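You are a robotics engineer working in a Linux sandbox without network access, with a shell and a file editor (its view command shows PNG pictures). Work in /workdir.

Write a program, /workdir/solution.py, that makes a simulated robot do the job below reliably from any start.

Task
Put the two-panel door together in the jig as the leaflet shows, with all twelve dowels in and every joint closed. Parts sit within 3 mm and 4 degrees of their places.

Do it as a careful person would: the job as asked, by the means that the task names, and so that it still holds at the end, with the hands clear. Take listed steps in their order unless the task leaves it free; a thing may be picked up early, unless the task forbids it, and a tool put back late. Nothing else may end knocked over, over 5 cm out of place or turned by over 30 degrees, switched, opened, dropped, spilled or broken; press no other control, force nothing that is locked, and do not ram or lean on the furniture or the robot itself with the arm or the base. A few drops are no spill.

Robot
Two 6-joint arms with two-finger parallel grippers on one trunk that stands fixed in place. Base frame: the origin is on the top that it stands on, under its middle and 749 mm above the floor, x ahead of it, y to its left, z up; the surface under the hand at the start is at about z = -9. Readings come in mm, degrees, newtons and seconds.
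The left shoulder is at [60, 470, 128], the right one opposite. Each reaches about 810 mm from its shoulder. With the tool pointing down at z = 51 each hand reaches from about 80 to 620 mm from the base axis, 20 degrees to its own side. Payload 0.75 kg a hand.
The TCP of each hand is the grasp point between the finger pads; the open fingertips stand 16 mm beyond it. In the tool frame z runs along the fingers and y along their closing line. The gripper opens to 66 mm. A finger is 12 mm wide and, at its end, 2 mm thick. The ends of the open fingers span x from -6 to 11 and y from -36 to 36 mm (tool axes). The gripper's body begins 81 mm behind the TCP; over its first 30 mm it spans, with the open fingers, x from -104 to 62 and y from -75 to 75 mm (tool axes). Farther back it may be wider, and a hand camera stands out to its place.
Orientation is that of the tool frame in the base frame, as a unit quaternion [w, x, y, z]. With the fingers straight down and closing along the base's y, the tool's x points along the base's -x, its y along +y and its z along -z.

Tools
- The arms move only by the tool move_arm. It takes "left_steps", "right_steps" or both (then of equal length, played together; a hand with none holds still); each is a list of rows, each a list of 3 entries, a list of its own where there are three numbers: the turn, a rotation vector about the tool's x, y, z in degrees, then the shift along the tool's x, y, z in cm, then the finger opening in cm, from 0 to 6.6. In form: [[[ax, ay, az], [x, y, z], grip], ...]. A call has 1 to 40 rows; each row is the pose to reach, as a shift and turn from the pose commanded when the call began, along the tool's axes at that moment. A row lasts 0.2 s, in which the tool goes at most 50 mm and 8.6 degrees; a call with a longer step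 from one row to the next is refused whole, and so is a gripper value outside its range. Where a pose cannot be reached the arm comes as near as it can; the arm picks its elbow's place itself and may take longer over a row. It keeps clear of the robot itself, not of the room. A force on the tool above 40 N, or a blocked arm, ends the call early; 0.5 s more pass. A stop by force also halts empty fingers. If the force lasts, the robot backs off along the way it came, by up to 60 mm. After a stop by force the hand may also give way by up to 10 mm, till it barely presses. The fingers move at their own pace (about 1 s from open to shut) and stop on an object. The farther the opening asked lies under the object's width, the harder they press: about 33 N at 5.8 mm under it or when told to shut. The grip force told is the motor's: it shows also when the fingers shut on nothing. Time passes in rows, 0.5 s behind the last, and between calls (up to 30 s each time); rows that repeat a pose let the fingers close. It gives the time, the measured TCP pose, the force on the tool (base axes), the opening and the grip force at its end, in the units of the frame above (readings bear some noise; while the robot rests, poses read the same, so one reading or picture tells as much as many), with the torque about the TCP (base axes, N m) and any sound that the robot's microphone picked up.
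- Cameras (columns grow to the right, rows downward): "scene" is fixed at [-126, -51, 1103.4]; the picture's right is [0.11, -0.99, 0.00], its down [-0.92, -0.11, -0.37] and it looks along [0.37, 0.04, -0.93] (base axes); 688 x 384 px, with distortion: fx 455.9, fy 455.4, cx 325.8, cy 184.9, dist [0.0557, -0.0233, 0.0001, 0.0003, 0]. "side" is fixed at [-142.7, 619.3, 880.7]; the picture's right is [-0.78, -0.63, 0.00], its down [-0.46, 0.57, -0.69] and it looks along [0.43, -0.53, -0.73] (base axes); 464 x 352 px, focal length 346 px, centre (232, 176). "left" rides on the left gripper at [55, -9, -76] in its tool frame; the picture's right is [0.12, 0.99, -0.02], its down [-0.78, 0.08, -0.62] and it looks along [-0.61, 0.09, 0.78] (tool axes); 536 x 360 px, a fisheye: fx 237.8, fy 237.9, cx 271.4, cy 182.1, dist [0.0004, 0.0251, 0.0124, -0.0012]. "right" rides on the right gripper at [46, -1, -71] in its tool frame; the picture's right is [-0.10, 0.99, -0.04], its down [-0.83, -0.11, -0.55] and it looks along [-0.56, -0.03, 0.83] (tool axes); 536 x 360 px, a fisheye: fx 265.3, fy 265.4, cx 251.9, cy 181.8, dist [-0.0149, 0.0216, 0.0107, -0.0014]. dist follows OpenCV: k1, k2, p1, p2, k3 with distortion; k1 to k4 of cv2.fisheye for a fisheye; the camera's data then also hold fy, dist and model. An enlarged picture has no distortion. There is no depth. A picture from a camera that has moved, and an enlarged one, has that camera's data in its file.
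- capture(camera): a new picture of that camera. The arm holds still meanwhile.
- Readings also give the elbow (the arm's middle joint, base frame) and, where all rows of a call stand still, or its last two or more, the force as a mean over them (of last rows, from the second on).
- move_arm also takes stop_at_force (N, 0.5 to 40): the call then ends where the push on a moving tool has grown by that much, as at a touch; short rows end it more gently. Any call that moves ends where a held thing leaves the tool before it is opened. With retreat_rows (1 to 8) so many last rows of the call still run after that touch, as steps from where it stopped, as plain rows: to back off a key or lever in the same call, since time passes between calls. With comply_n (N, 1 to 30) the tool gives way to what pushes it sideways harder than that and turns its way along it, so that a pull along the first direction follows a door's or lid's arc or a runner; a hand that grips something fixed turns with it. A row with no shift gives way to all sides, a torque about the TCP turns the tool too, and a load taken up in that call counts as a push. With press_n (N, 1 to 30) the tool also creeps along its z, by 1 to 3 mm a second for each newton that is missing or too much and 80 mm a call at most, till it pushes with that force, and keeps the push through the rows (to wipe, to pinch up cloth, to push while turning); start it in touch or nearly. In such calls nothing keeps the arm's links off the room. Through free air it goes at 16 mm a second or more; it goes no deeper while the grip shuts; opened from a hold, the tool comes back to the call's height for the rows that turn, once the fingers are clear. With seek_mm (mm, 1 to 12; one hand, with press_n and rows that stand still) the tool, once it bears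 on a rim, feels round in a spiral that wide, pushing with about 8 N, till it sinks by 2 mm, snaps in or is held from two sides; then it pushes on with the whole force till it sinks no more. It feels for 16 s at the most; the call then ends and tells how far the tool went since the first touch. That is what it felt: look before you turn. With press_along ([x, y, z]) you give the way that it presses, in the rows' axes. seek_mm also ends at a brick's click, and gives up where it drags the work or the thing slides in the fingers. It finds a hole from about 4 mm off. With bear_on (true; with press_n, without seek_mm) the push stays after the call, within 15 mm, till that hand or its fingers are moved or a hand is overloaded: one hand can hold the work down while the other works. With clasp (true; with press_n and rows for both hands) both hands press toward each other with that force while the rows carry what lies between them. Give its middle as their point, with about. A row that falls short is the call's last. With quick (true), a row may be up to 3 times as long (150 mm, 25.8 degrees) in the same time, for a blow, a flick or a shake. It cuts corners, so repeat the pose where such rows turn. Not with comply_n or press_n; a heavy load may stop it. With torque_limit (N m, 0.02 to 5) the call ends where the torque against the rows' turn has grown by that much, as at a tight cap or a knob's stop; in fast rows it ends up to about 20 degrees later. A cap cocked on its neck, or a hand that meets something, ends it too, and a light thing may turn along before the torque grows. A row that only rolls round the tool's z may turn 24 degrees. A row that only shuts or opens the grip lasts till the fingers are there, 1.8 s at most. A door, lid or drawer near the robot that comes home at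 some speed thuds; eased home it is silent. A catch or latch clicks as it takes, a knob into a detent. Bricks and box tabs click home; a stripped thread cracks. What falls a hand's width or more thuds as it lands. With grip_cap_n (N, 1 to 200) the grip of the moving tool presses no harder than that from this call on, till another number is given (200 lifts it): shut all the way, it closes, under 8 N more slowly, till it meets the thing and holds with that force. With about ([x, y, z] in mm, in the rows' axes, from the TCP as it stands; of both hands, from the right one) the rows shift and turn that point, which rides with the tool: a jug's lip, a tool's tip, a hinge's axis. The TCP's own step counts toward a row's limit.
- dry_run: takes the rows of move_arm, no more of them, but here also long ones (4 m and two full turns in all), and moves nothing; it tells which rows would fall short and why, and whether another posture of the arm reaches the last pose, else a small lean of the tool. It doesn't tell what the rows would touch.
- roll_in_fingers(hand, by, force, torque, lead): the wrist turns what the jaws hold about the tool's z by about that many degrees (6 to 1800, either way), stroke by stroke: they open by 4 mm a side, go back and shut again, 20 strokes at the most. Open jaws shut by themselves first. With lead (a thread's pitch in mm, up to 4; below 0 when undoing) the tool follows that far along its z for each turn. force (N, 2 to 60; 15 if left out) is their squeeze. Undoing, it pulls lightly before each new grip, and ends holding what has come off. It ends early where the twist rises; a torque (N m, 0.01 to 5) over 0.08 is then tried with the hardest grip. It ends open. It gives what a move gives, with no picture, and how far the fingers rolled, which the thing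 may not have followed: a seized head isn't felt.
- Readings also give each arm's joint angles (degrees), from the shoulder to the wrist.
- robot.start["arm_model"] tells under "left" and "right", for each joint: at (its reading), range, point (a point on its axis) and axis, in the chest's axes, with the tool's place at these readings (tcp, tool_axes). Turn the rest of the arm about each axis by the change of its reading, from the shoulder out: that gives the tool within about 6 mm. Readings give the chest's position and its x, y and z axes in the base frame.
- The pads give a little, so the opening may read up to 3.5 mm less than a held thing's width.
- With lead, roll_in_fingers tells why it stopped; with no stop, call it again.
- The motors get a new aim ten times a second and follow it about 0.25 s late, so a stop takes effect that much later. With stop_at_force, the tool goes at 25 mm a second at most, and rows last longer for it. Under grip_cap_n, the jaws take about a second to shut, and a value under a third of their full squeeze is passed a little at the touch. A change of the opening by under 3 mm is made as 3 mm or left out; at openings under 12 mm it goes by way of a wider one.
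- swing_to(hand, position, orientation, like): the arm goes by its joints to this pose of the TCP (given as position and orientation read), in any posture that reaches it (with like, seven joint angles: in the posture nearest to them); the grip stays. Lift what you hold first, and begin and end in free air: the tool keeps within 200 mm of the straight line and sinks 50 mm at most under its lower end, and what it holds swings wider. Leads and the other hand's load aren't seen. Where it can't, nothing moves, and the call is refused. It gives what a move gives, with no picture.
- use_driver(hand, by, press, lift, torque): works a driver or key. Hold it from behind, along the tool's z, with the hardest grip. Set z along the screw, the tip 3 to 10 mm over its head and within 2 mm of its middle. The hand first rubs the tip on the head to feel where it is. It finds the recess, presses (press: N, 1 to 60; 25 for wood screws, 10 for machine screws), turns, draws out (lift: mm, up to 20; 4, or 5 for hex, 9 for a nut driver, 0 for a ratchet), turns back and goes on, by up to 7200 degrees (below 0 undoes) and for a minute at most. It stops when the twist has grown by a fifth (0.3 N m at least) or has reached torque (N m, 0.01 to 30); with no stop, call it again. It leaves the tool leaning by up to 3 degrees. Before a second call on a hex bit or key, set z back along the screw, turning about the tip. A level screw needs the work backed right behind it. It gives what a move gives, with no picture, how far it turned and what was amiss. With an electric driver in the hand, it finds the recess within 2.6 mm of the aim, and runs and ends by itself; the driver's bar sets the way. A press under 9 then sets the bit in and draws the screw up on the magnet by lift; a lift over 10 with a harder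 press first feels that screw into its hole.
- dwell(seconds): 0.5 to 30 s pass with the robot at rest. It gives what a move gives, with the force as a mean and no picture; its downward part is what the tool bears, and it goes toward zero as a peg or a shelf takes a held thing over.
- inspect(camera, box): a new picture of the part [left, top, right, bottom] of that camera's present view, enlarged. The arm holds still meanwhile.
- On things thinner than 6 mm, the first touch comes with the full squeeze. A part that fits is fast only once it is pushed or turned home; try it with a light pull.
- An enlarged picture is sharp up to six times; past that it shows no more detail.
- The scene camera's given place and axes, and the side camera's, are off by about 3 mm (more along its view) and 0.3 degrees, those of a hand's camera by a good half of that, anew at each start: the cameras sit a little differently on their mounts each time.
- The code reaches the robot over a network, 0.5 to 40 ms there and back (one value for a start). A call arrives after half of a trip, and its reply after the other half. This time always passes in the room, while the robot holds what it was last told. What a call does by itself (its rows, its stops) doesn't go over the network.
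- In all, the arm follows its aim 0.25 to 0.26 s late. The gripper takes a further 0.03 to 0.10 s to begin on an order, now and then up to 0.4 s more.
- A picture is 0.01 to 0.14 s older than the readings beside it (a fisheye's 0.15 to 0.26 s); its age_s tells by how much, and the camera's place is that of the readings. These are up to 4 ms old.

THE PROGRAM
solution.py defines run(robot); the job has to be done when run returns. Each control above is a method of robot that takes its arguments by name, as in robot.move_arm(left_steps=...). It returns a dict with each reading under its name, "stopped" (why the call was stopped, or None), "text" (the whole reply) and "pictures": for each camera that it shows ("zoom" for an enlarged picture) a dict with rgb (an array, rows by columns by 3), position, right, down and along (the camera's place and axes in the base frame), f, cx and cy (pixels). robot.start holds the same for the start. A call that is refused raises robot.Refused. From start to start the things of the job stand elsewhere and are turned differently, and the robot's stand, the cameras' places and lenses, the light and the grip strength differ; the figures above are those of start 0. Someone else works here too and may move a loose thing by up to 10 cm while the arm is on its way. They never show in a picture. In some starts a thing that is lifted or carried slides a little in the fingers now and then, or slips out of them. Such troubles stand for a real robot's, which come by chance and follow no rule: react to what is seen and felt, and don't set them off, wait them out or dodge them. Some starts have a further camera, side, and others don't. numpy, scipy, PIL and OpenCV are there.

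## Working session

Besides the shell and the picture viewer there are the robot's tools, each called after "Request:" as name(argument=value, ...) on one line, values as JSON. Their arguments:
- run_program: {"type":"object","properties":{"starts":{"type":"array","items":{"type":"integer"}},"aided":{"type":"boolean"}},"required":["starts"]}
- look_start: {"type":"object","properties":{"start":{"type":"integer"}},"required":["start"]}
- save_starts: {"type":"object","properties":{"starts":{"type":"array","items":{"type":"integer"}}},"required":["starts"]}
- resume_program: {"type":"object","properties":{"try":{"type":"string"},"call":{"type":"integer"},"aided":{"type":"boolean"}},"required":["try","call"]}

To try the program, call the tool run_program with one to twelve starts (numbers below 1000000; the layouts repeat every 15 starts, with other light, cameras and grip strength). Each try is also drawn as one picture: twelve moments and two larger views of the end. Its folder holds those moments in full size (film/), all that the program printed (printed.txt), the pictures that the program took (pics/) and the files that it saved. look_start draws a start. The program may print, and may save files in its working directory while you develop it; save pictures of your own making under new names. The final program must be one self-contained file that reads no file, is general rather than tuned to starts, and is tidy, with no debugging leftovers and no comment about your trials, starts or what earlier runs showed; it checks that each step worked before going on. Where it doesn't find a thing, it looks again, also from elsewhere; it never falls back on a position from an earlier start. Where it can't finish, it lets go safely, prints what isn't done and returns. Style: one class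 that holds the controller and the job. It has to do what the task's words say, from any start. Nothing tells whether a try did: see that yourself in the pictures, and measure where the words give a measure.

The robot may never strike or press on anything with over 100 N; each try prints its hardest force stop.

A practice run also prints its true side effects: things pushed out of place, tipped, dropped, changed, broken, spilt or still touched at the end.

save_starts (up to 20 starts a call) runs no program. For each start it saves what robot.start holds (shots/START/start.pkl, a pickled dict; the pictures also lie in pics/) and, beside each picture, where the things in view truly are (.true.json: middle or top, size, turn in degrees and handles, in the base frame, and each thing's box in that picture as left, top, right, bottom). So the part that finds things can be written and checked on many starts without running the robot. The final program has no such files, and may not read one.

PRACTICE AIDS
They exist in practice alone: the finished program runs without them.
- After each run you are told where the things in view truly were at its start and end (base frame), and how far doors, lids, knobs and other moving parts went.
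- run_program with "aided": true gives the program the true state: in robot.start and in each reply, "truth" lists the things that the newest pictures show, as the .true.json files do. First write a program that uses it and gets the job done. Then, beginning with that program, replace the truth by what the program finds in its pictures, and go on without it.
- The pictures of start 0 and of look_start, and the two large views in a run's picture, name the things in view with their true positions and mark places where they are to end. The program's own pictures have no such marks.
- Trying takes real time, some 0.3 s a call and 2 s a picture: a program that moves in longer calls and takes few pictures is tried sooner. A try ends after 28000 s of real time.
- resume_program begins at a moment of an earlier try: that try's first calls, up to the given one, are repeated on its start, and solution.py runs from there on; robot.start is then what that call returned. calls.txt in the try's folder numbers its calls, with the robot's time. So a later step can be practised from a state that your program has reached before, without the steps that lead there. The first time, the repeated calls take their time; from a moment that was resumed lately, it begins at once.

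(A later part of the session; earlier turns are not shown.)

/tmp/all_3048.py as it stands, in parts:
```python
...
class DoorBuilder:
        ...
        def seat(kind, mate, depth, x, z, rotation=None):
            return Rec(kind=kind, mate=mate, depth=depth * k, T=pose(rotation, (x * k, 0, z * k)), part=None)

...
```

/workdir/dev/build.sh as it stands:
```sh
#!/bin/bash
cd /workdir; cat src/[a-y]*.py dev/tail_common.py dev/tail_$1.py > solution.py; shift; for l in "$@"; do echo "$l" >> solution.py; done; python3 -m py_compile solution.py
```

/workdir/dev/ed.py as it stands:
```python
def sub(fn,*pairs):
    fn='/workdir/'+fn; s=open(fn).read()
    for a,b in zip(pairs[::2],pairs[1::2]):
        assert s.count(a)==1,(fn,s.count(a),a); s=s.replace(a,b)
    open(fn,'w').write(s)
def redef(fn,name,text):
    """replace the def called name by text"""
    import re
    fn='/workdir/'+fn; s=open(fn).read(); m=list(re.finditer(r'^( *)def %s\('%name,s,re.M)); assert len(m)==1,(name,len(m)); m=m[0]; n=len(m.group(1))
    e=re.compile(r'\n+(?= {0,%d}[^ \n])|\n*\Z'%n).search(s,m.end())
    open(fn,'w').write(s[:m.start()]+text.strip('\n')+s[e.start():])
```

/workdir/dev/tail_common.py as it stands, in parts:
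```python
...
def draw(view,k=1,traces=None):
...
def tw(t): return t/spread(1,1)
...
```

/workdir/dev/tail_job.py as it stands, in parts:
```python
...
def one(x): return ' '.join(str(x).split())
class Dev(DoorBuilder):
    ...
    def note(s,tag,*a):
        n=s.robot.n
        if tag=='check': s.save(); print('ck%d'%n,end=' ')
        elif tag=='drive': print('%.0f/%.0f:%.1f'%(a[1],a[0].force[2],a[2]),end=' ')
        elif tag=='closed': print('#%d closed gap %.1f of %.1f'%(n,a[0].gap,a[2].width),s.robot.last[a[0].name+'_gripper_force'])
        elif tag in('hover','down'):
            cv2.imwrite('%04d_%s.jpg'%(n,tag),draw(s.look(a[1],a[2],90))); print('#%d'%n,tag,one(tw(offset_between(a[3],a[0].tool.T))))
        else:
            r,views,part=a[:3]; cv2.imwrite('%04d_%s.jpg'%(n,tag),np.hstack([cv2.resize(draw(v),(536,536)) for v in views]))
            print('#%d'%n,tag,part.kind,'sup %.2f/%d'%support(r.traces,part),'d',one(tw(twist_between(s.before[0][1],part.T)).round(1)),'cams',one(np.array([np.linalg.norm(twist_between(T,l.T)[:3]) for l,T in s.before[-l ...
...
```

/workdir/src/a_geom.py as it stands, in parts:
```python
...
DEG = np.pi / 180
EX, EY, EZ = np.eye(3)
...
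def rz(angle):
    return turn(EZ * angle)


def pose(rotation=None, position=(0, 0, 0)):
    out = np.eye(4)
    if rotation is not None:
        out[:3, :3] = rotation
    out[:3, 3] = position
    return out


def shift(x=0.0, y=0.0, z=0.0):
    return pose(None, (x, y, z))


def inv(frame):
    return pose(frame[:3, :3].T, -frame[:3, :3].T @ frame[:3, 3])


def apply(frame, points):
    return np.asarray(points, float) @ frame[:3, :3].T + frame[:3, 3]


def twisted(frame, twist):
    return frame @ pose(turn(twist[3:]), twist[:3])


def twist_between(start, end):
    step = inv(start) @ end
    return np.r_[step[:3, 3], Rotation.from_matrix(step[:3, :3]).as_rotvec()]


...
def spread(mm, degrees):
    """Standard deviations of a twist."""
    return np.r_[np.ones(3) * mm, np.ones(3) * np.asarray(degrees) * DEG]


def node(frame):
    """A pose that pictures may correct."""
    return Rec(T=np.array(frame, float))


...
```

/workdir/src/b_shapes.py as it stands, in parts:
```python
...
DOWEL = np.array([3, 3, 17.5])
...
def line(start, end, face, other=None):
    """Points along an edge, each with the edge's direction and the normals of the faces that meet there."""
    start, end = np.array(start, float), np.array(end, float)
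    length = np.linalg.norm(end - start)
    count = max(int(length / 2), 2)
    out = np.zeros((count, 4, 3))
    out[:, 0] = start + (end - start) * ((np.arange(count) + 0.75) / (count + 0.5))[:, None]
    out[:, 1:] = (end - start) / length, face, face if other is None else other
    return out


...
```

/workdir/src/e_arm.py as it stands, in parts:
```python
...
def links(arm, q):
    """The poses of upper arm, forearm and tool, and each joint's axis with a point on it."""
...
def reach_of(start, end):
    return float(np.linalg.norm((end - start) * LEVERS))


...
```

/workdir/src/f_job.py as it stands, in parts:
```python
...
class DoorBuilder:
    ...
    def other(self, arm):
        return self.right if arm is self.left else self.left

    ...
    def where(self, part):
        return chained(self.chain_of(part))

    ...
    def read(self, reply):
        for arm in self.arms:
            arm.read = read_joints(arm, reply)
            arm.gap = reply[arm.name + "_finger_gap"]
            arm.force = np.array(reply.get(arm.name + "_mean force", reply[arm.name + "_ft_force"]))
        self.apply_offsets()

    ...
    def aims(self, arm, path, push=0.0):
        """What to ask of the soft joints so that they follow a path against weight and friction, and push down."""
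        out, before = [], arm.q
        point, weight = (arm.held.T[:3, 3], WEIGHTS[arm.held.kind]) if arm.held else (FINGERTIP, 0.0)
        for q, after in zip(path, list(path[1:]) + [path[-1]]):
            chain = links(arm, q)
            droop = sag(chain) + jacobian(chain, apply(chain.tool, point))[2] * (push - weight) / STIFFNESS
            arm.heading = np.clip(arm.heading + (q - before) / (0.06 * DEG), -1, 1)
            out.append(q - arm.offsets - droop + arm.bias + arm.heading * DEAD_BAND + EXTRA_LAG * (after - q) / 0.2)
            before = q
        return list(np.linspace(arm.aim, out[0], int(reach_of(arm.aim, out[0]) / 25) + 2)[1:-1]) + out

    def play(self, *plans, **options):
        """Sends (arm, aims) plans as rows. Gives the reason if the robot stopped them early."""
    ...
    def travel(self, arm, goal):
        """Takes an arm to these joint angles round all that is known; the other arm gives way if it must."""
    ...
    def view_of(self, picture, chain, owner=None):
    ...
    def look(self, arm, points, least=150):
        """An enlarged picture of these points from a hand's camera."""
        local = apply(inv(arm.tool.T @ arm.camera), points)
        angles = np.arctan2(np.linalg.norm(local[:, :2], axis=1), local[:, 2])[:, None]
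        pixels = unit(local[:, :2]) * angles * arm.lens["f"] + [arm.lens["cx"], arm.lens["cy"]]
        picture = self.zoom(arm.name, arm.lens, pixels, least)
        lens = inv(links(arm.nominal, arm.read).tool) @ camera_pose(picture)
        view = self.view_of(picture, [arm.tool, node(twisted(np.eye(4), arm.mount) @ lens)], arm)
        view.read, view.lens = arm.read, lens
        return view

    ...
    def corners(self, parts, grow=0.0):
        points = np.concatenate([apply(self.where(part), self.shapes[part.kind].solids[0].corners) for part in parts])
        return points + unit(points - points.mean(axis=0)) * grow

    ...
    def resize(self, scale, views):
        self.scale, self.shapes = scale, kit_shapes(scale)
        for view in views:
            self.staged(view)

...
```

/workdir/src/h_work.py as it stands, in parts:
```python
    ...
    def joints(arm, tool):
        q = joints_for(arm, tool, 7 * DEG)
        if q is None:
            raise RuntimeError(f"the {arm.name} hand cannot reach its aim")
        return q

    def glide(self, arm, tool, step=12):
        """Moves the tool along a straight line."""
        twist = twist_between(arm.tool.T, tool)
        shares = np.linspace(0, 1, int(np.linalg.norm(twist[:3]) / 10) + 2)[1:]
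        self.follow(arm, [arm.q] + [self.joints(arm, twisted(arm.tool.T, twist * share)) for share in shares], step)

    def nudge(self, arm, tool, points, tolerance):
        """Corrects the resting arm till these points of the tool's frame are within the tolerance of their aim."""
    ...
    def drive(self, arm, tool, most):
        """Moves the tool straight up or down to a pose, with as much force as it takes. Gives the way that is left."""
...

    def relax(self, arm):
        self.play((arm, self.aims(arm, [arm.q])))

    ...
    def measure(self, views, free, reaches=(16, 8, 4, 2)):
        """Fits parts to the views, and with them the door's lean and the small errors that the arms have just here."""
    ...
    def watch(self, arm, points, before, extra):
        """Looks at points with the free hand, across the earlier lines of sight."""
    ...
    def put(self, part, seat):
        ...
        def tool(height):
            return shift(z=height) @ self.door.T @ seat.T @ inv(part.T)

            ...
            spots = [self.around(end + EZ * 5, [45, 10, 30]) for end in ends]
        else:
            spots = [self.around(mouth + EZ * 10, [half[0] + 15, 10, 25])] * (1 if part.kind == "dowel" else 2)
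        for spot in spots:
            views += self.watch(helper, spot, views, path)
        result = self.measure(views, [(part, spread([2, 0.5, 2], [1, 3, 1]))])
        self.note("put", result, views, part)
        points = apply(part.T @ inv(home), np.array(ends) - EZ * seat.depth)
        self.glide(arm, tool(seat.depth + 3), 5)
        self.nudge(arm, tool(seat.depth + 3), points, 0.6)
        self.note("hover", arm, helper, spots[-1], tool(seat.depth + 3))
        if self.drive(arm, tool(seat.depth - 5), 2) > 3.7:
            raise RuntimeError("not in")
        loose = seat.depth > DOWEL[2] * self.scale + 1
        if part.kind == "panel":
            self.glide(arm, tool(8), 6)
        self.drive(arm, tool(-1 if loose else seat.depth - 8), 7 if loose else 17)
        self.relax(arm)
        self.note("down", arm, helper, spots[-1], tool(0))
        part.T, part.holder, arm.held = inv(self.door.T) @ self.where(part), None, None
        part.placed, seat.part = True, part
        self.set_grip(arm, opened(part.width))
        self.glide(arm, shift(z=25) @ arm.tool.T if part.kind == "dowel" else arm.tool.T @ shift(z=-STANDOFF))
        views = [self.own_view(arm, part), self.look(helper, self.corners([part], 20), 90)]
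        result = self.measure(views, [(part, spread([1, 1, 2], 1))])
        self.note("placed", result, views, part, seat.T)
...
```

Request:
resume_program(try="017_start1", call=430, aided=true)

```text
start 1: the program ran to its end; ended at 782 s after 36 calls; force stops 0; side effects: pd rail2 is still touched; picture: runs/018_start1/film.png
truly, at the start (base frame, mm): door stile middle [377.0, 22.0, 8.0], turned -98.0 degrees; door stile middle [199.0, 49.0, 8.0], turned -95.0 degrees; single-grooved rail middle [321.0, 267.0, 13.0], turned -103.0 degrees; twin-grooved rail middle [316.0, 354.0, 13.0], turned -92.0 degrees; single-grooved rail middle [334.0, 436.0, 13.0], turned -111.0 degrees; door panel middle [331.0, -344.0, 93.0], turned -95.0 degrees; door panel middle [396.0, -349.0, 93.0], turned -95.0 degrees; fluted dowel middle [201.0, -262.0, 21.0], turned -95.0 degrees; fluted dowel middle [199.0, -290.0, 21.0], turned -95.0 degrees; fluted dowel middle [197.0, -318.0, 21.0], turned -95.0 degrees; fluted dowel middle [194.0, -346.0, 21.0], turned -95.0 degrees; fluted dowel middle [192.0, -374.0, 21.0], turned -95.0 degrees; fluted dowel middle [190.0, -402.0, 21.0], turned -95.0 degrees; fluted dowel middle [233.0, -265.0, 21.0], turned -95.0 degrees; fluted dowel middle [231.0, -293.0, 21.0], turned -95.0 degrees; fluted dowel middle [228.0, -321.0, 21.0], turned -95.0 degrees
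truly, at the end (base frame, mm): door stile middle [377.0, 22.0, 8.0], turned -98.0 degrees; door stile middle [295.0, 6.0, 27.0], turned 85.0 degrees; single-grooved rail middle [321.0, 267.0, 13.0], turned -103.0 degrees; twin-grooved rail middle [295.0, 5.0, 131.0], turned -95.0 degrees; single-grooved rail middle [281.0, -160.0, 148.0], turned 85.0 degrees; door panel middle [331.0, -344.0, 93.0], turned -95.0 degrees; door panel middle [396.0, -349.0, 93.0], turned -95.0 degrees; fluted dowel middle [282.0, -152.0, 47.0], turned -125.0 degrees; fluted dowel middle [194.0, -346.0, 21.0], turned -95.0 degrees; fluted dowel middle [192.0, -374.0, 21.0], turned -95.0 degrees; fluted dowel middle [280.0, -171.0, 47.0], turned -95.0 degrees; fluted dowel middle [226.0, -349.0, 21.0], turned -95.0 degrees
== 8 rail t=0
#432 pick rail sup 1.00/101 d [-0.2 0.5 -0.1 -0.1 0. 0.3] cams [0.5] 
#435 closed gap 38.8 of 39.4 26.0
ck436 #441 pass rail sup 0.97/151 d [-0.1 -0.5 -1.2 -0.3 0.4 0.3] cams [0.4 1.1] 
#445 closed gap 10.5 of 11.3 26.3
ck447 #456 put rail sup 0.92/291 d [-1.1 0.5 0.6 0.4 0.2 0. ] cams [0.3 0.6 0.3] 
#463 hover [-0.61 -0.28 0.44 0.06 -0.14 0.01]
2/10:5.1 2/10:5.1 e 1668, in run
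    b.install(seat); b.done.append(seat.part); b.note('check')
    ~~~~~~~~~^^^^^^
  File "solution.py", line 1604, in install
    return self.put(part, seat)
           ~~~~~~~~^^^^^^^^^^^^
  File "solution.py", line 1548, in put
    raise RuntimeError("not in")
RuntimeError: not in
```

```bash
cd /workdir/runs/018_start1 && cat > /workdir/dev/m.py <<'E'
import cv2,numpy as np,glob,sys
# m.py SIZE NCOL files: cuts the files into square tiles and lays them out in /tmp/m.jpg
S,N=int(sys.argv[1]),int(sys.argv[2]); t=[]
for f in sys.argv[3:]:
    im=cv2.imread(f); h,w=im.shape[:2]
    t+=[cv2.resize(im[:,i*h:(i+1)*h] if w%h==0 else im,(S,S),interpolation=cv2.INTER_AREA) for i in range(w//h if w%h==0 else 1)]
t+=[0*t[0]]*(-len(t)%N); cv2.imwrite('/tmp/m.jpg',np.vstack([np.hstack(t[i:i+N]) for i in range(0,len(t),N)]))
E
python3 /workdir/dev/m.py 500 2 0456_put.jpg 0463_hover.jpg
```

```text
(no output)
```

View /tmp/m.jpg

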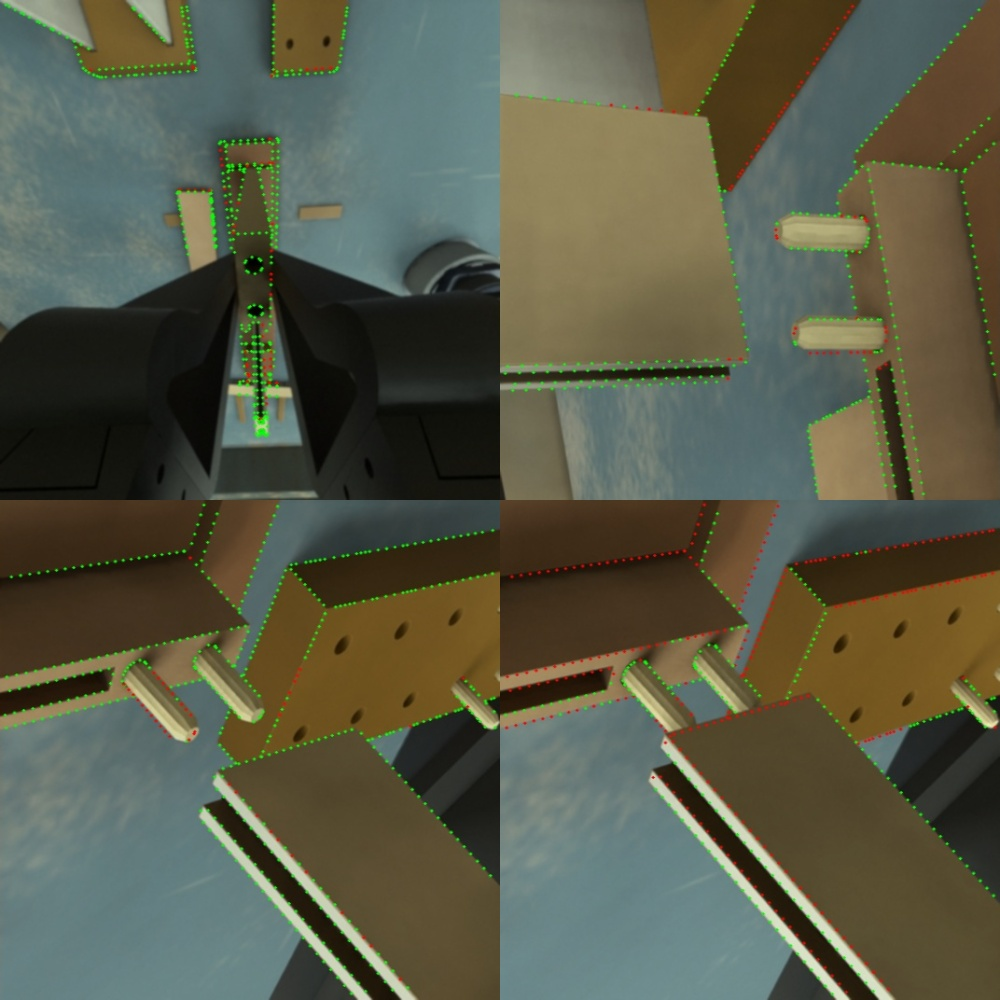

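```bash
cd /workdir && python3 - <<'E'
exec(open('/workdir/dev/ed.py').read())
sub('src/f_job.py','''        view = self.view_of(picture, [arm.tool, node(twisted(np.eye(4), arm.mount) @ lens)], arm)
''','''        mount = twisted(inv(arm.tool.T) @ links(arm, arm.q).tool, arm.mount)
        view = self.view_of(picture, [arm.tool, node(mount @ lens)], arm)
''')
sub('src/h_work.py','''    def relax(self, arm):''','''    def peck(self, arm, rim, points):
        """Lowers a held part at the tool pose where it meets its mate, again and again round about, till it enters."""
        drift = np.zeros(3)
        for attempt in range(10):
            aside = rz(2.4 * attempt) @ EX * 0.45 * np.sqrt(max(attempt - 1, 0))
            heights = (3.5, 3.5, 2.5)[:3 * attempt] + (1.2, 0, -1.2, -2.5, -4.5)
            self.play((arm, self.aims(arm, [self.joints(arm, shift(*aside - drift + z * EZ) @ rim) for z in heights])))
            errors = apply(arm.tool.T, points) - apply(rim, points)
            self.note("peck", arm, errors)
            if errors[:, 2].mean() < -1.8:
                return True
            drift += 0.4 * (errors.mean(axis=0) - aside) * [1, 1, 0]
        return False

    def relax(self, arm):''',
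'''        self.note("hover", arm, helper, spots[-1], tool(seat.depth + 3))
        if self.drive(arm, tool(seat.depth - 5), 2) > 3.7:
''','''        if not self.peck(arm, tool(seat.depth), points):
''','''        if part.kind == "panel":
            self.glide(arm, tool(8), 6)
        self.drive(arm, tool(-1 if loose else seat.depth - 8), 7 if loose else 17)
''','''        if part.kind == "panel":
            self.glide(arm, tool(8), 6)
        self.drive(arm, tool(seat.depth - 6 if part.kind == "dowel" else -0.5), 7)
''','''        loose = seat.depth > DOWEL[2] * self.scale + 1
''','')
sub('dev/tail_job.py',"        elif tag=='closed'","        elif tag=='peck': print('pk%s F%.0f'%(one(a[1].mean(0).round(1)),a[0].force[2]),end=' ')\n        elif tag=='closed'")
E
dev/build.sh job "RESUME=('017_start1',430)" UNTIL=19
```

```text
(no output)
```

Request:
resume_program(try="017_start1", call=430, aided=true)

```text
start 1: the program ran to its end; ended at 766 s after 25 calls; force stops 0; side effects: pd rail2 is still touched; picture: runs/019_start1/film.png
truly, at the start (base frame, mm): door stile middle [377.0, 22.0, 8.0], turned -98.0 degrees; door stile middle [199.0, 49.0, 8.0], turned -95.0 degrees; single-grooved rail middle [321.0, 267.0, 13.0], turned -103.0 degrees; twin-grooved rail middle [316.0, 354.0, 13.0], turned -92.0 degrees; single-grooved rail middle [334.0, 436.0, 13.0], turned -111.0 degrees; door panel middle [331.0, -344.0, 93.0], turned -95.0 degrees; door panel middle [396.0, -349.0, 93.0], turned -95.0 degrees; fluted dowel middle [201.0, -262.0, 21.0], turned -95.0 degrees; fluted dowel middle [199.0, -290.0, 21.0], turned -95.0 degrees; fluted dowel middle [197.0, -318.0, 21.0], turned -95.0 degrees; fluted dowel middle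 [194.0, -346.0, 21.0], turned -95.0 degrees; fluted dowel middle [192.0, -374.0, 21.0], turned -95.0 degrees; fluted dowel middle [190.0, -402.0, 21.0], turned -95.0 degrees; fluted dowel middle [233.0, -265.0, 21.0], turned -95.0 degrees; fluted dowel middle [231.0, -293.0, 21.0], turned -95.0 degrees; fluted dowel middle [228.0, -321.0, 21.0], turned -95.0 degrees
truly, at the end (base frame, mm): door stile middle [377.0, 22.0, 8.0], turned -98.0 degrees; door stile middle [295.0, 6.0, 27.0], turned 85.0 degrees; single-grooved rail middle [321.0, 267.0, 13.0], turned -103.0 degrees; twin-grooved rail middle [295.0, 5.0, 131.0], turned -94.0 degrees; single-grooved rail middle [281.0, -164.0, 161.0], turned 85.0 degrees; door panel middle [331.0, -344.0, 93.0], turned -95.0 degrees; door panel middle [396.0, -349.0, 93.0], turned -95.0 degrees; fluted dowel middle [309.0, 182.0, 47.0], turned 0.0 degrees; fluted dowel middle [281.0, -152.0, 47.0], turned -125.0 degrees; fluted dowel middle [308.0, 164.0, 47.0], turned 85.0 degrees; fluted dowel middle [280.0, -171.0, 47.0], turned -95.0 degrees
== 8 rail t=0
#432 pick rail sup 1.00/101 d [-0.3 0.6 0. -0.1 0. 0.2] cams [0.3] 
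#435 closed gap 38.8 of 39.4 26.1
ck436 #441 pass rail sup 0.97/152 d [ 0. -0.1 -0.7 -0.1 0.2 0.3] cams [0.5 1.6] 
#445 closed gap 10.5 of 11.3 26.3
ck447 s.t); s.truth=r.get('truth',s.truth); s.last=r
           ~~~~~~~~~~~~^^
Refused: row 22 steps farther than a row can; nothing moved
```

```bash
cd /workdir/runs/019_start1; grep -n -m32 "" printed.txt | cut -c1-220
```

```text
1:== 8 rail t=0
2:#432 pick rail sup 1.00/101 d [-0.3 0.6 0. -0.1 0. 0.2] cams [0.3] 
3:#435 closed gap 38.8 of 39.4 26.1
4:ck436 #441 pass rail sup 0.97/152 d [ 0. -0.1 -0.7 -0.1 0.2 0.3] cams [0.5 1.6] 
5:#445 closed gap 10.5 of 11.3 26.3
6:ck447 s.t); s.truth=r.get('truth',s.truth); s.last=r
9:           ~~~~~~~~~~~~^^
12:Refused: row 22 steps farther than a row can; nothing moved
13:
```

```bash
cd /workdir && python3 - <<'E'
exec(open('/workdir/dev/ed.py').read())
import re
sub('src/f_job.py','return list(np.linspace(arm.aim, out[0], int(reach_of(arm.aim, out[0]) / 25) + 2)[1:-1]) + out','return out')
redef('src/f_job.py','play','''
    def play(self, arm, aims, **options):
        """Sends joint aims as rows. Gives the reason if the robot stopped them early."""
        rows = [arm.aim]
        for aim in aims:
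            step = twist_between(links(arm, rows[-1]).tool, links(arm, aim).tool) / spread(42, 7.8)
            rows += list(np.linspace(rows[-1], aim, int(np.linalg.norm(step.reshape(2, 3), axis=1).max()) + 2)[1:])
        for first in range(1, len(rows), 40):
            batch = rows[first:first + 40]
            twists = [twist_between(links(arm, arm.aim).tool, links(arm, aim).tool) for aim in batch]
            steps = [[(twist[3:] / DEG).tolist(), (twist[:3] / 10).tolist(), arm.grip / 10] for twist in twists]
            reply = self.robot.move_arm(**{arm.name + "_steps": steps}, **options)
            self.read(reply)
            arm.aim = arm.read if reply["stopped"] else batch[-1]
            if reply["stopped"]:
                return reply["stopped"]
        return None
''')
for f in ('src/f_job.py','src/h_work.py'):
    s=open(f).read(); s=re.sub(r'self\.play\(\(arm, (.*)\)\)$',r'self.play(arm, \1)',s,flags=re.M); open(f,'w').write(s)
E
grep -n "self.play" src/*.py; dev/build.sh job "RESUME=('017_start1',430)" UNTIL=19
```

```text
src/f_job.py:130:        stopped = self.play(arm, self.aims(arm, rows + rows[-1:]))
src/h_work.py:25:            self.play(arm, self.aims(arm, [goal]))
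src/h_work.py:33:            stopped = self.play(arm, self.aims(arm, rows, -way * force))
src/h_work.py:47:            self.play(arm, self.aims(arm, [self.joints(arm, shift(*aside - drift + z * EZ) @ rim) for z in heights]))
src/h_work.py:56:        self.play(arm, self.aims(arm, [arm.q]))
src/h_work.py:61:            self.play(arm, [arm.aim] * 2)
```

Request:
resume_program(try="017_start1", call=430, aided=true)

```text
start 1: the program ran to its end; ended at 899 s after 84 calls; force stops 0; side effects: pd rail0 is still touched; picture: runs/020_start1/film.png
truly, at the start (base frame, mm): door stile middle [377.0, 22.0, 8.0], turned -98.0 degrees; door stile middle [199.0, 49.0, 8.0], turned -95.0 degrees; single-grooved rail middle [321.0, 267.0, 13.0], turned -103.0 degrees; twin-grooved rail middle [316.0, 354.0, 13.0], turned -92.0 degrees; single-grooved rail middle [334.0, 436.0, 13.0], turned -111.0 degrees; door panel middle [331.0, -344.0, 93.0], turned -95.0 degrees; door panel middle [396.0, -349.0, 93.0], turned -95.0 degrees; fluted dowel middle [201.0, -262.0, 21.0], turned -95.0 degrees; fluted dowel middle [199.0, -290.0, 21.0], turned -95.0 degrees; fluted dowel middle [197.0, -318.0, 21.0], turned -95.0 degrees; fluted dowel middle [194.0, -346.0, 21.0], turned -95.0 degrees; fluted dowel middle [192.0, -374.0, 21.0], turned -95.0 degrees; fluted dowel middle [190.0, -402.0, 21.0], turned -95.0 degrees; fluted dowel middle [233.0, -265.0, 21.0], turned -95.0 degrees; fluted dowel middle [231.0, -293.0, 21.0], turned -95.0 degrees; fluted dowel middle [228.0, -321.0, 21.0], turned -95.0 degrees
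truly, at the end (base frame, mm): door stile middle [377.0, 22.0, 8.0], turned -98.0 degrees; door stile middle [295.0, 6.0, 27.0], turned 85.0 degrees; single-grooved rail middle [305.0, 174.0, 148.0], turned -95.0 degrees; twin-grooved rail middle [298.0, 5.0, 131.0], turned -94.0 degrees; single-grooved rail middle [283.0, -162.0, 131.0], turned 85.0 degrees; door panel middle [331.0, -344.0, 93.0], turned -95.0 degrees; door panel middle [396.0, -349.0, 93.0], turned -95.0 degrees; fluted dowel middle [310.0, 182.0, 47.0], turned 0.0 degrees; fluted dowel middle [282.0, -152.0, 47.0], turned -125.0 degrees; fluted dowel middle [309.0, 163.0, 47.0], turned 84.0 degrees; door leaflet middle [618.0, 335.0, 136.0], turned -102.0 degrees
== 8 rail t=0
#432 pick rail sup 1.00/100 d [-0.2 0.5 0.1 -0.1 0. 0.2] cams [0.3] 
#437 closed gap 38.8 of 39.4 26.1
ck438 #443 pass rail sup 0.97/149 d [ 0.1 0.1 -1.4 -0.4 0.3 0. ] cams [0.2 0.8] 
#447 closed gap 10.5 of 11.3 25.8
ck449 #460 put rail sup 0.95/311 d [-1. 0. 0.7 0.1 0.1 0.1] cams [0.9 0.2 0.9] 
pk[0.7 1.5 0.2] F9 pk[ 0.8 -0.3 -4.9] F1 2/1:5.6 2/3:0.6 2/3:0.6 7/7:0.4 #478 down [-0.63 -0.69 -0.09 0.36 -0.19 0.11]
#483 placed rail sup 0.99/364 d [ 0.2 -0.4 0.2 0.3 0.5 -0.1] cams [0.6 0.6] [-0. -0.1 0.1 0.2 0.1 0. ]
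ck483 ck483 == 9 rail t=809
#486 pick rail sup 1.00/102 d [-0. 0.3 0.3 -0. 0.1 0.4] cams [0.6] 
#489 closed gap 38.8 of 39.4 26.2
ck490 #501 put rail sup 0.96/345 d [-0.3 -0.1 1.1 0.1 0. -0.3] cams [0.4 0.3 0.5] 
pk[ 1.1 -0.3 -1.1] F6 pk[0.8 1.2 0.6] F6 pk[-0.5 -0.3 -0.8] F5 pk[ 1. 0.2 -1.1] F4 pk[-0.1 -0.8 0.5] F6 pk[ 0.4 -0.7 -1.2] F4 pk[0.2 0.6 0.5] F7 pk[-0.5 -2.2 0.7] F8 pk[2. 1.5 0.7] F6 pk[-1. 1.1 0.8] F6 e 1681, in run
    b.install(seat); b.done.append(seat.part); b.note('check')
    ~~~~~~~~~^^^^^^
  File "solution.py", line 1616, in install
    return self.put(part, seat)
           ~~~~~~~~^^^^^^^^^^^^
  File "solution.py", line 1561, in put
    raise RuntimeError("not in")
RuntimeError: not in
```

```bash
cd /workdir/runs/020_start1; head -c -1900 printed.txt | grep -v -e closed -e " pick " | cut -c1-220
```

```text
(no output)
```

```bash
cd /workdir/runs/020_start1; python3 /workdir/dev/m.py 450 3 0483_placed.jpg 0501_put.jpg
```

```text
(no output)
```

View /tmp/m.jpg

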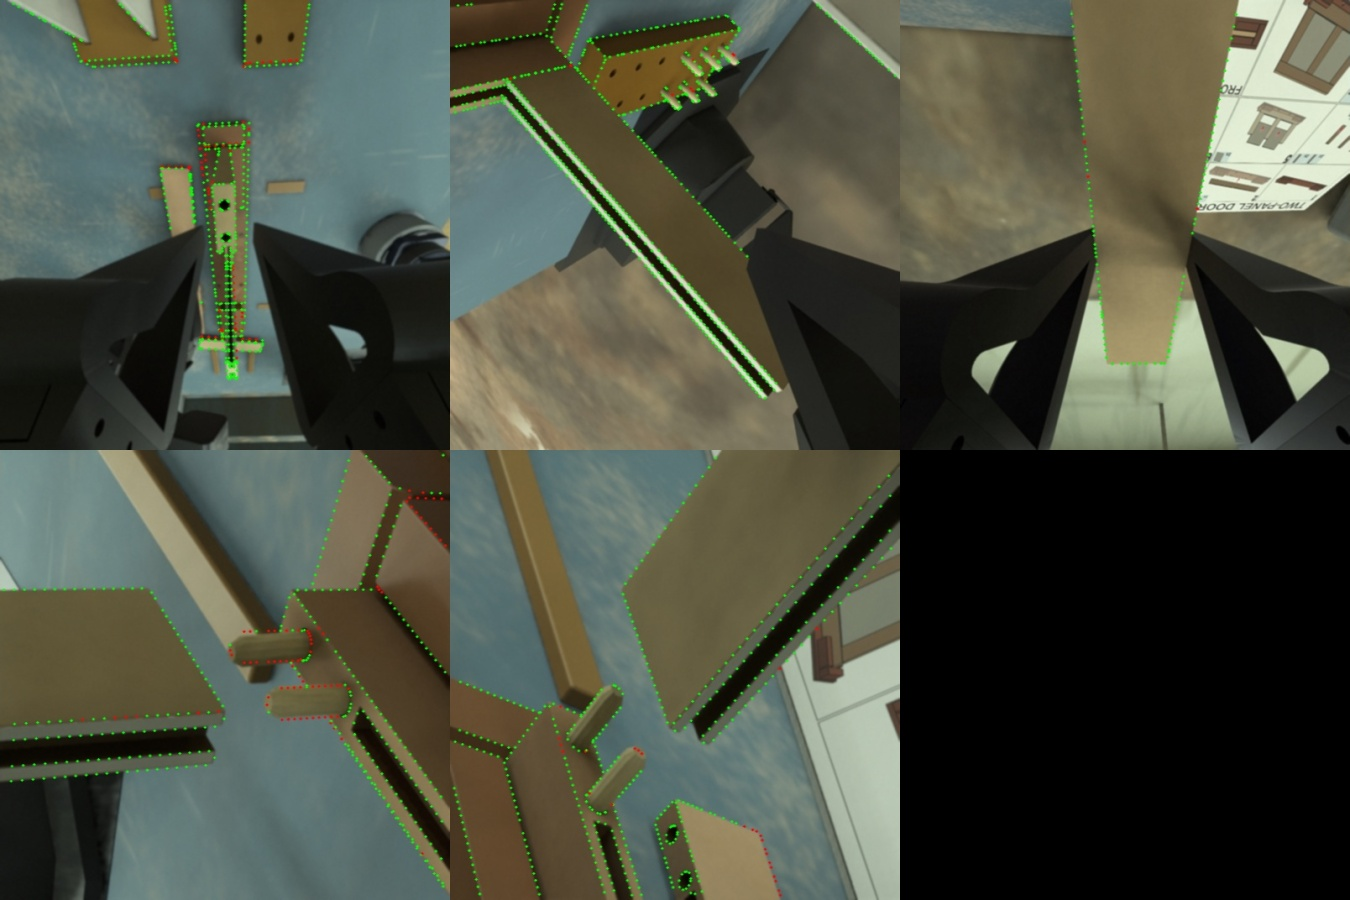

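```bash
cd /workdir && cat > /tmp/x.py <<'E'
def leans(b,helper,ds,tag):
    spot=b.corners(ds,14); views=[]
    for i in range(2): views+=b.watch(helper,spot,views,[])
    old=[d.T.copy() for d in ds]
    r=b.measure(views,[(d,spread([.15,.15,.3],[2,2,0])) for d in ds],(8,4,2))
    print(tag,[one(tw(twist_between(T,d.T))[:5].round(1)) for d,T in zip(ds,old)])
    cv2.imwrite('%s.jpg'%tag,np.hstack([cv2.resize(draw(v),(536,536)) for v in views]))
    for d,T in zip(ds,old): d.T=T
def peck(s,arm,rim,points):
    ds=s.done[3:5]; h=s.other(arm)
    s.glide(arm,shift(z=15)@rim); leans(s,h,ds,'before')
    for k in range(4):
        s.glide(arm,shift(z=2)@rim,5); s.nudge(arm,shift(z=2)@rim,points,.6)
        left=s.drive(arm,shift(z=-6)@rim,2); print('left',left)
        if left<5.5: break
    s.drive(arm,shift(z=-16)@rim,17); s.note('down',arm,h,s.corners(ds,20),rim)
    s.drive(arm,shift(z=5)@rim,17)
    s.glide(arm,shift(z=15)@rim); leans(s,h,ds,'after')
    for i in (1,5): leans(s,h,s.done[i:i+2],'pair%d'%i)
    return False
Dev.peck=peck
E
dev/build.sh job "RESUME=('020_start1',490)" UNTIL=19 "$(cat /tmp/x.py)"
```

```text
(no output)
```

Request:
resume_program(try="020_start1", call=490, aided=true)

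```text
start 1: the program ran to its end; ended at 977 s after 60 calls; force stops 0; side effects: pd rail0 is still touched; picture: runs/021_start1/film.png
truly, at the start (base frame, mm): door stile middle [377.0, 22.0, 8.0], turned -98.0 degrees; door stile middle [199.0, 49.0, 8.0], turned -95.0 degrees; single-grooved rail middle [321.0, 267.0, 13.0], turned -103.0 degrees; twin-grooved rail middle [316.0, 354.0, 13.0], turned -92.0 degrees; single-grooved rail middle [334.0, 436.0, 13.0], turned -111.0 degrees; door panel middle [331.0, -344.0, 93.0], turned -95.0 degrees; door panel middle [396.0, -349.0, 93.0], turned -95.0 degrees; fluted dowel middle [201.0, -262.0, 21.0], turned -95.0 degrees; fluted dowel middle [199.0, -290.0, 21.0], turned -95.0 degrees; fluted dowel middle [197.0, -318.0, 21.0], turned -95.0 degrees; fluted dowel middle [194.0, -346.0, 21.0], turned -95.0 degrees; fluted dowel middle [192.0, -374.0, 21.0], turned -95.0 degrees; fluted dowel middle [190.0, -402.0, 21.0], turned -95.0 degrees; fluted dowel middle [233.0, -265.0, 21.0], turned -95.0 degrees; fluted dowel middle [231.0, -293.0, 21.0], turned -95.0 degrees; fluted dowel middle [228.0, -321.0, 21.0], turned -95.0 degrees
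truly, at the end (base frame, mm): door stile middle [377.0, 22.0, 8.0], turned -98.0 degrees; door stile middle [295.0, 8.0, 37.0], turned 85.0 degrees; single-grooved rail middle [308.0, 173.0, 161.0], turned -95.0 degrees; twin-grooved rail middle [295.0, 2.0, 141.0], turned -94.0 degrees; single-grooved rail middle [281.0, -165.0, 132.0], turned 86.0 degrees; door panel middle [331.0, -344.0, 93.0], turned -95.0 degrees; door panel middle [396.0, -349.0, 93.0], turned -95.0 degrees; fluted dowel middle [309.0, 183.0, 67.0], turned 0.0 degrees; fluted dowel middle [282.0, -151.0, 49.0], turned -125.0 degrees; fluted dowel middle [308.0, 165.0, 66.0], turned 85.0 degrees; door leaflet middle [618.0, 335.0, 136.0], turned -102.0 degrees
== 9 rail t=0
#501 put rail sup 0.97/349 d [-0.3 -0.3 1.1 0.1 0. -0.4] cams [0.7 0.5 0.7] 
before ['[-0.1 0.3 0.4 -2. -1.1]', '[0.3 0. 0.1 0.1 0.8]']
2/6:6.6 left 6.581271102497055
2/8:4.9 left 4.906865495811388
2/4:9.0 2/4:3.2 2/6:-0.1 #529 down [ -0.04 -0.25 -16.15 0.44 0.01 -0.06]
2/-7:15.3 2/-6:10.0 2/-7:6.0 2/-6:1.4 2/-5:-0.9 after ['[0. 0. 0. 0. 0.]', '[ 0. -0. 0.5 0.3 0.2]']
pair1 ['[0. 0. 0. 0. 0.]', '[0. 0. 0. 0. 0.]']
pair5 ['[0. 0. 0. 0. 0.]', '[0. 0. 0. 0. 0.]']
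e 1681, in run
    b.install(seat); b.done.append(seat.part); b.note('check')
    ~~~~~~~~~^^^^^^
  File "solution.py", line 1616, in install
    return self.put(part, seat)
           ~~~~~~~~^^^^^^^^^^^^
  File "solution.py", line 1561, in put
    raise RuntimeError("not in")
RuntimeError: not in
```

```bash
cd /workdir/runs/021_start1; python3 /workdir/dev/m.py 420 3 before.jpg *_down.jpg after.jpg
```

```text
(no output)
```

View /tmp/m.jpg

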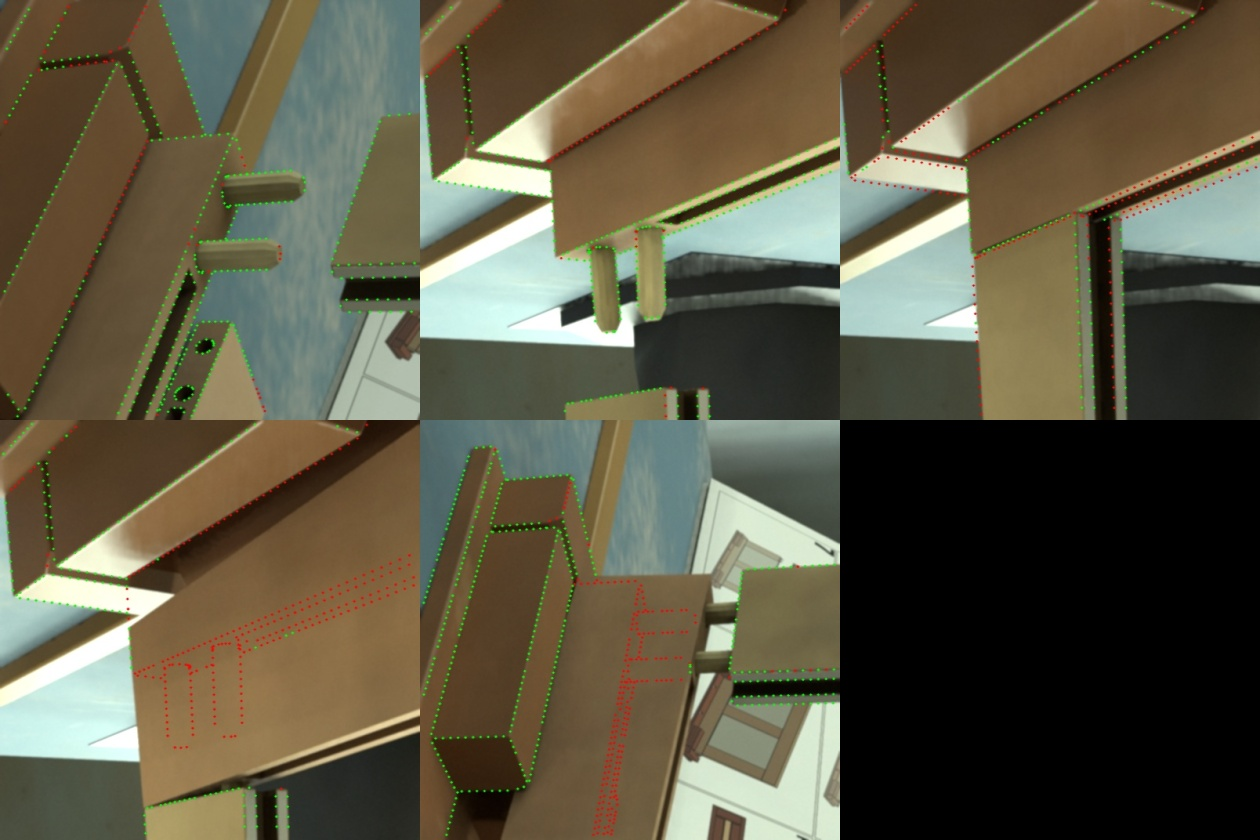

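```bash
cd /workdir
python3 - <<'E'
exec(open('/workdir/dev/ed.py').read())
sub('src/h_work.py','''            if errors[:, 2].mean() < -1.8:
                return True
''','''            if errors[:, 2].mean() < -3 or self.drive(arm, shift(z=-7) @ rim, 2) < 3.7:
                return True
''')
E
dev/build.sh job "RESUME=('020_start1',490)" UNTIL=19
```

```text
(no output)
```

Request:
resume_program(try="020_start1", call=490, aided=true)

```text
start 1: the program ran to its end; ended at 903 s after 34 calls; force stops 0; side effects: pd rail0 is still touched; picture: runs/022_start1/film.png
truly, at the start (base frame, mm): door stile middle [377.0, 22.0, 8.0], turned -98.0 degrees; door stile middle [199.0, 49.0, 8.0], turned -95.0 degrees; single-grooved rail middle [321.0, 267.0, 13.0], turned -103.0 degrees; twin-grooved rail middle [316.0, 354.0, 13.0], turned -92.0 degrees; single-grooved rail middle [334.0, 436.0, 13.0], turned -111.0 degrees; door panel middle [331.0, -344.0, 93.0], turned -95.0 degrees; door panel middle [396.0, -349.0, 93.0], turned -95.0 degrees; fluted dowel middle [201.0, -262.0, 21.0], turned -95.0 degrees; fluted dowel middle [199.0, -290.0, 21.0], turned -95.0 degrees; fluted dowel middle [197.0, -318.0, 21.0], turned -95.0 degrees; fluted dowel middle [194.0, -346.0, 21.0], turned -95.0 degrees; fluted dowel middle [192.0, -374.0, 21.0], turned -95.0 degrees; fluted dowel middle [190.0, -402.0, 21.0], turned -95.0 degrees; fluted dowel middle [233.0, -265.0, 21.0], turned -95.0 degrees; fluted dowel middle [231.0, -293.0, 21.0], turned -95.0 degrees; fluted dowel middle [228.0, -321.0, 21.0], turned -95.0 degrees
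truly, at the end (base frame, mm): door stile middle [377.0, 22.0, 8.0], turned -98.0 degrees; door stile middle [295.0, 5.0, 27.0], turned 85.0 degrees; single-grooved rail middle [307.0, 173.0, 148.0], turned -95.0 degrees; twin-grooved rail middle [297.0, 5.0, 131.0], turned -94.0 degrees; single-grooved rail middle [283.0, -162.0, 131.0], turned 85.0 degrees; door panel middle [331.0, -344.0, 93.0], turned -95.0 degrees; door panel middle [396.0, -349.0, 93.0], turned -95.0 degrees; fluted dowel middle [311.0, 180.0, 47.0], turned 0.0 degrees; fluted dowel middle [309.0, 162.0, 47.0], turned 84.0 degrees; door leaflet middle [618.0, 335.0, 136.0], turned -102.0 degrees
== 9 rail t=0
#500 put rail sup 0.96/345 d [-0.4 -0.2 1.1 0.1 0. -0.5] cams [0.9 1.6 0.8] 
pk[ 0.7 -0.6 -0.9] F5 2/7:5.8 pk[1.5 0.8 0.8] F8 2/7:7.4 pk[ 0. -1.8 0.4] F8 2/8:7.3 pk[0.8 0.8 0.6] F7 2/9:7.4 pk[-0.9 -0. 0.6] F8 2/9:7.4 pk[1.6 0.9 0.6] F9 2/10:7.3 pk[-0.5 0.2 0.6] F8 2/11:7.4 pk[-0.6 -2.6 0.5] F8 2/11:7.3 pk[1.8 0.2 0.5] F6 2/9:7.3 pk[-2.6 0.8 0.5] F7 2/8:7.2 e 1681, in run
    b.install(seat); b.done.append(seat.part); b.note('check')
    ~~~~~~~~~^^^^^^
  File "solution.py", line 1616, in install
    return self.put(part, seat)
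           ~~~~~~~~^^^^^^^^^^^^
  File "solution.py", line 1561, in put
    raise RuntimeError("not in")
RuntimeError: not in
```

```bash
cd /workdir/runs/022_start1; head -c -1900 printed.txt | grep -v -e closed -e " pick d" | cut -c1-220
```

```text
(no output)
```

```bash
cd /workdir && python3 - <<'E'
exec(open('/workdir/dev/ed.py').read())
redef('src/h_work.py','peck','''
    def stir(self, arm, tool, heights, radius, push=0.0):
        """Lowers the tool through these heights over a pose while it circles. Gives the height that it reached."""
        rows = [shift(*rz(1.1 * row) @ EX * radius + height * EZ) @ tool for row, height in enumerate(heights)]
        self.play(arm, self.aims(arm, [self.joints(arm, row) for row in rows + [shift(z=heights[-1]) @ tool]], push))
        self.note("peck", arm, np.array([(arm.tool.T @ arm.held.T - tool @ arm.held.T)[:3, 3]]))
        return (arm.tool.T @ arm.held.T - tool @ arm.held.T)[2, 3]

    def peck(self, arm, rim, points):
        """Feels for the way in with a held part, from the tool pose at which it meets its mate."""
        for radius in (0.6, 0.9, 1.2, 1.5, 1.8):
            self.glide(arm, shift(z=2.5) @ rim, 5)
            self.nudge(arm, shift(z=2.5) @ rim, points, 0.8)
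            height = self.stir(arm, rim, np.r_[np.linspace(1, -3, 14), -4, -5.5], radius)
            for push in (2, 4, 6):
                if -3.5 < height < -0.4:
                    height = self.stir(arm, rim, np.full(6, -6.0), 1.2, push)
            if height <= -3.5:
                return True
        return False
''')
sub('src/h_work.py','''        self.glide(arm, tool(seat.depth + 3), 5)
        self.nudge(arm, tool(seat.depth + 3), points, 0.6)
''','')
E
dev/build.sh job "RESUME=('020_start1',490)" UNTIL=19
```

```text
(no output)
```

Request:
resume_program(try="020_start1", call=490, aided=true)

```text
start 1: the program ran to its end; ended at 900 s after 24 calls; force stops 0; side effects: pd rail0 is still touched; picture: runs/023_start1/film.png
truly, at the start (base frame, mm): door stile middle [377.0, 22.0, 8.0], turned -98.0 degrees; door stile middle [199.0, 49.0, 8.0], turned -95.0 degrees; single-grooved rail middle [321.0, 267.0, 13.0], turned -103.0 degrees; twin-grooved rail middle [316.0, 354.0, 13.0], turned -92.0 degrees; single-grooved rail middle [334.0, 436.0, 13.0], turned -111.0 degrees; door panel middle [331.0, -344.0, 93.0], turned -95.0 degrees; door panel middle [396.0, -349.0, 93.0], turned -95.0 degrees; fluted dowel middle [201.0, -262.0, 21.0], turned -95.0 degrees; fluted dowel middle [199.0, -290.0, 21.0], turned -95.0 degrees; fluted dowel middle [197.0, -318.0, 21.0], turned -95.0 degrees; fluted dowel middle [194.0, -346.0, 21.0], turned -95.0 degrees; fluted dowel middle [192.0, -374.0, 21.0], turned -95.0 degrees; fluted dowel middle [190.0, -402.0, 21.0], turned -95.0 degrees; fluted dowel middle [233.0, -265.0, 21.0], turned -95.0 degrees; fluted dowel middle [231.0, -293.0, 21.0], turned -95.0 degrees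; fluted dowel middle [228.0, -321.0, 21.0], turned -95.0 degrees
truly, at the end (base frame, mm): door stile middle [377.0, 22.0, 8.0], turned -98.0 degrees; door stile middle [295.0, 5.0, 27.0], turned 85.0 degrees; single-grooved rail middle [308.0, 173.0, 148.0], turned -95.0 degrees; twin-grooved rail middle [296.0, 5.0, 131.0], turned -94.0 degrees; single-grooved rail middle [281.0, -162.0, 131.0], turned 85.0 degrees; door panel middle [331.0, -344.0, 93.0], turned -95.0 degrees; door panel middle [396.0, -349.0, 93.0], turned -95.0 degrees; fluted dowel middle [310.0, 181.0, 47.0], turned 0.0 degrees; fluted dowel middle [308.0, 163.0, 47.0], turned 85.0 degrees; door leaflet middle [618.0, 335.0, 136.0], turned -102.0 degrees
== 9 rail t=0
#500 put rail sup 0.96/343 d [-0.4 -0.3 1.1 0.2 -0. -0.5] cams [0. 1.6 0.6] 
pk[-0.6 -0.7 -0.3] F5 pk[-0.1 -0.9 0.3] F6 pk[-0.5 -0.4 0.6] F3 pk[-0.4 -0.4 0.3] F4 pk[-0.4 -0.2 0.4] F1 e 1685, in run
    b.install(seat); b.done.append(seat.part); b.note('check')
    ~~~~~~~~~^^^^^^
  File "solution.py", line 1620, in install
    return self.put(part, seat)
           ~~~~~~~~^^^^^^^^^^^^
  File "solution.py", line 1565, in put
    raise RuntimeError("not in")
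RuntimeError: not in
```

```bash
cd /workdir/runs/023_start1; head -c -1900 printed.txt | grep -v -e closed -e " pick d" | cut -c1-220
```

```text
(no output)
```

```bash
cd /workdir && cat > /tmp/x.py <<'E'
def peck(s,arm,rim,points):
    ds=s.done[3:5]; h=s.other(arm); part=arm.held; k=s.scale; qs=[]
    spot=s.corners(ds,14)+[0,0,10]; views=[]
    for i in range(2): views+=s.watch(h,spot,views,[]); qs.append(h.q.copy())
    s.measure(views,[(d,spread([.15,.15,.3],[2,2,0])) for d in ds]+[(part,spread(.3,.3))],(8,4,2))
    def rel(tag,views):
        s.measure(views,[(part,spread(.5,.5))]+[(d,spread([.05,.05,.05],[.5,.5,0])) for d in ds],(12,8,4,2))
        tips=np.array([apply(d.T,[0,0,17.5*k]) for d in ds]); holes=apply(inv(s.door.T)@s.where(part),[[-10*k,0,-90*k],[10*k,0,-90*k]])
        print(tag,'hole-tip',one((holes-tips).round(1)),'door',one(tw(twist_between(s.jig.T,s.door.T))[[0,1,3]].round(1)),'lean',one(tw(twist_between(s.door.T@pose(rz(np.pi)),s.where(part)))[3:].round(1)))
        cv2.imwrite('%s.jpg'%tag,np.hstack([cv2.resize(draw(v),(536,536)) for v in views]))
    rel('start',views); print(one([tw(twist_between(np.eye(4),d.T)).round(1) for d in ds]))
    for n in range(6):
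        s.glide(arm, shift(z=2.5) @ rim, 5)
        s.nudge(arm, shift(z=2.5) @ rim, points, 0.8)
        height = s.stir(arm, rim, np.r_[np.linspace(1, -3, 14), -4, -5.5], .8)
        views=[s.look(h,spot,90)]; qs=qs[::-1]; s.travel(h,qs[-1]); views.append(s.look(h,spot,90))
        rel('p%d'%n,views)
        if height<-3: break
    return False
Dev.peck=peck
E
dev/build.sh job "RESUME=('020_start1',490)" UNTIL=19 "$(cat /tmp/x.py)"
```

```text
(no output)
```

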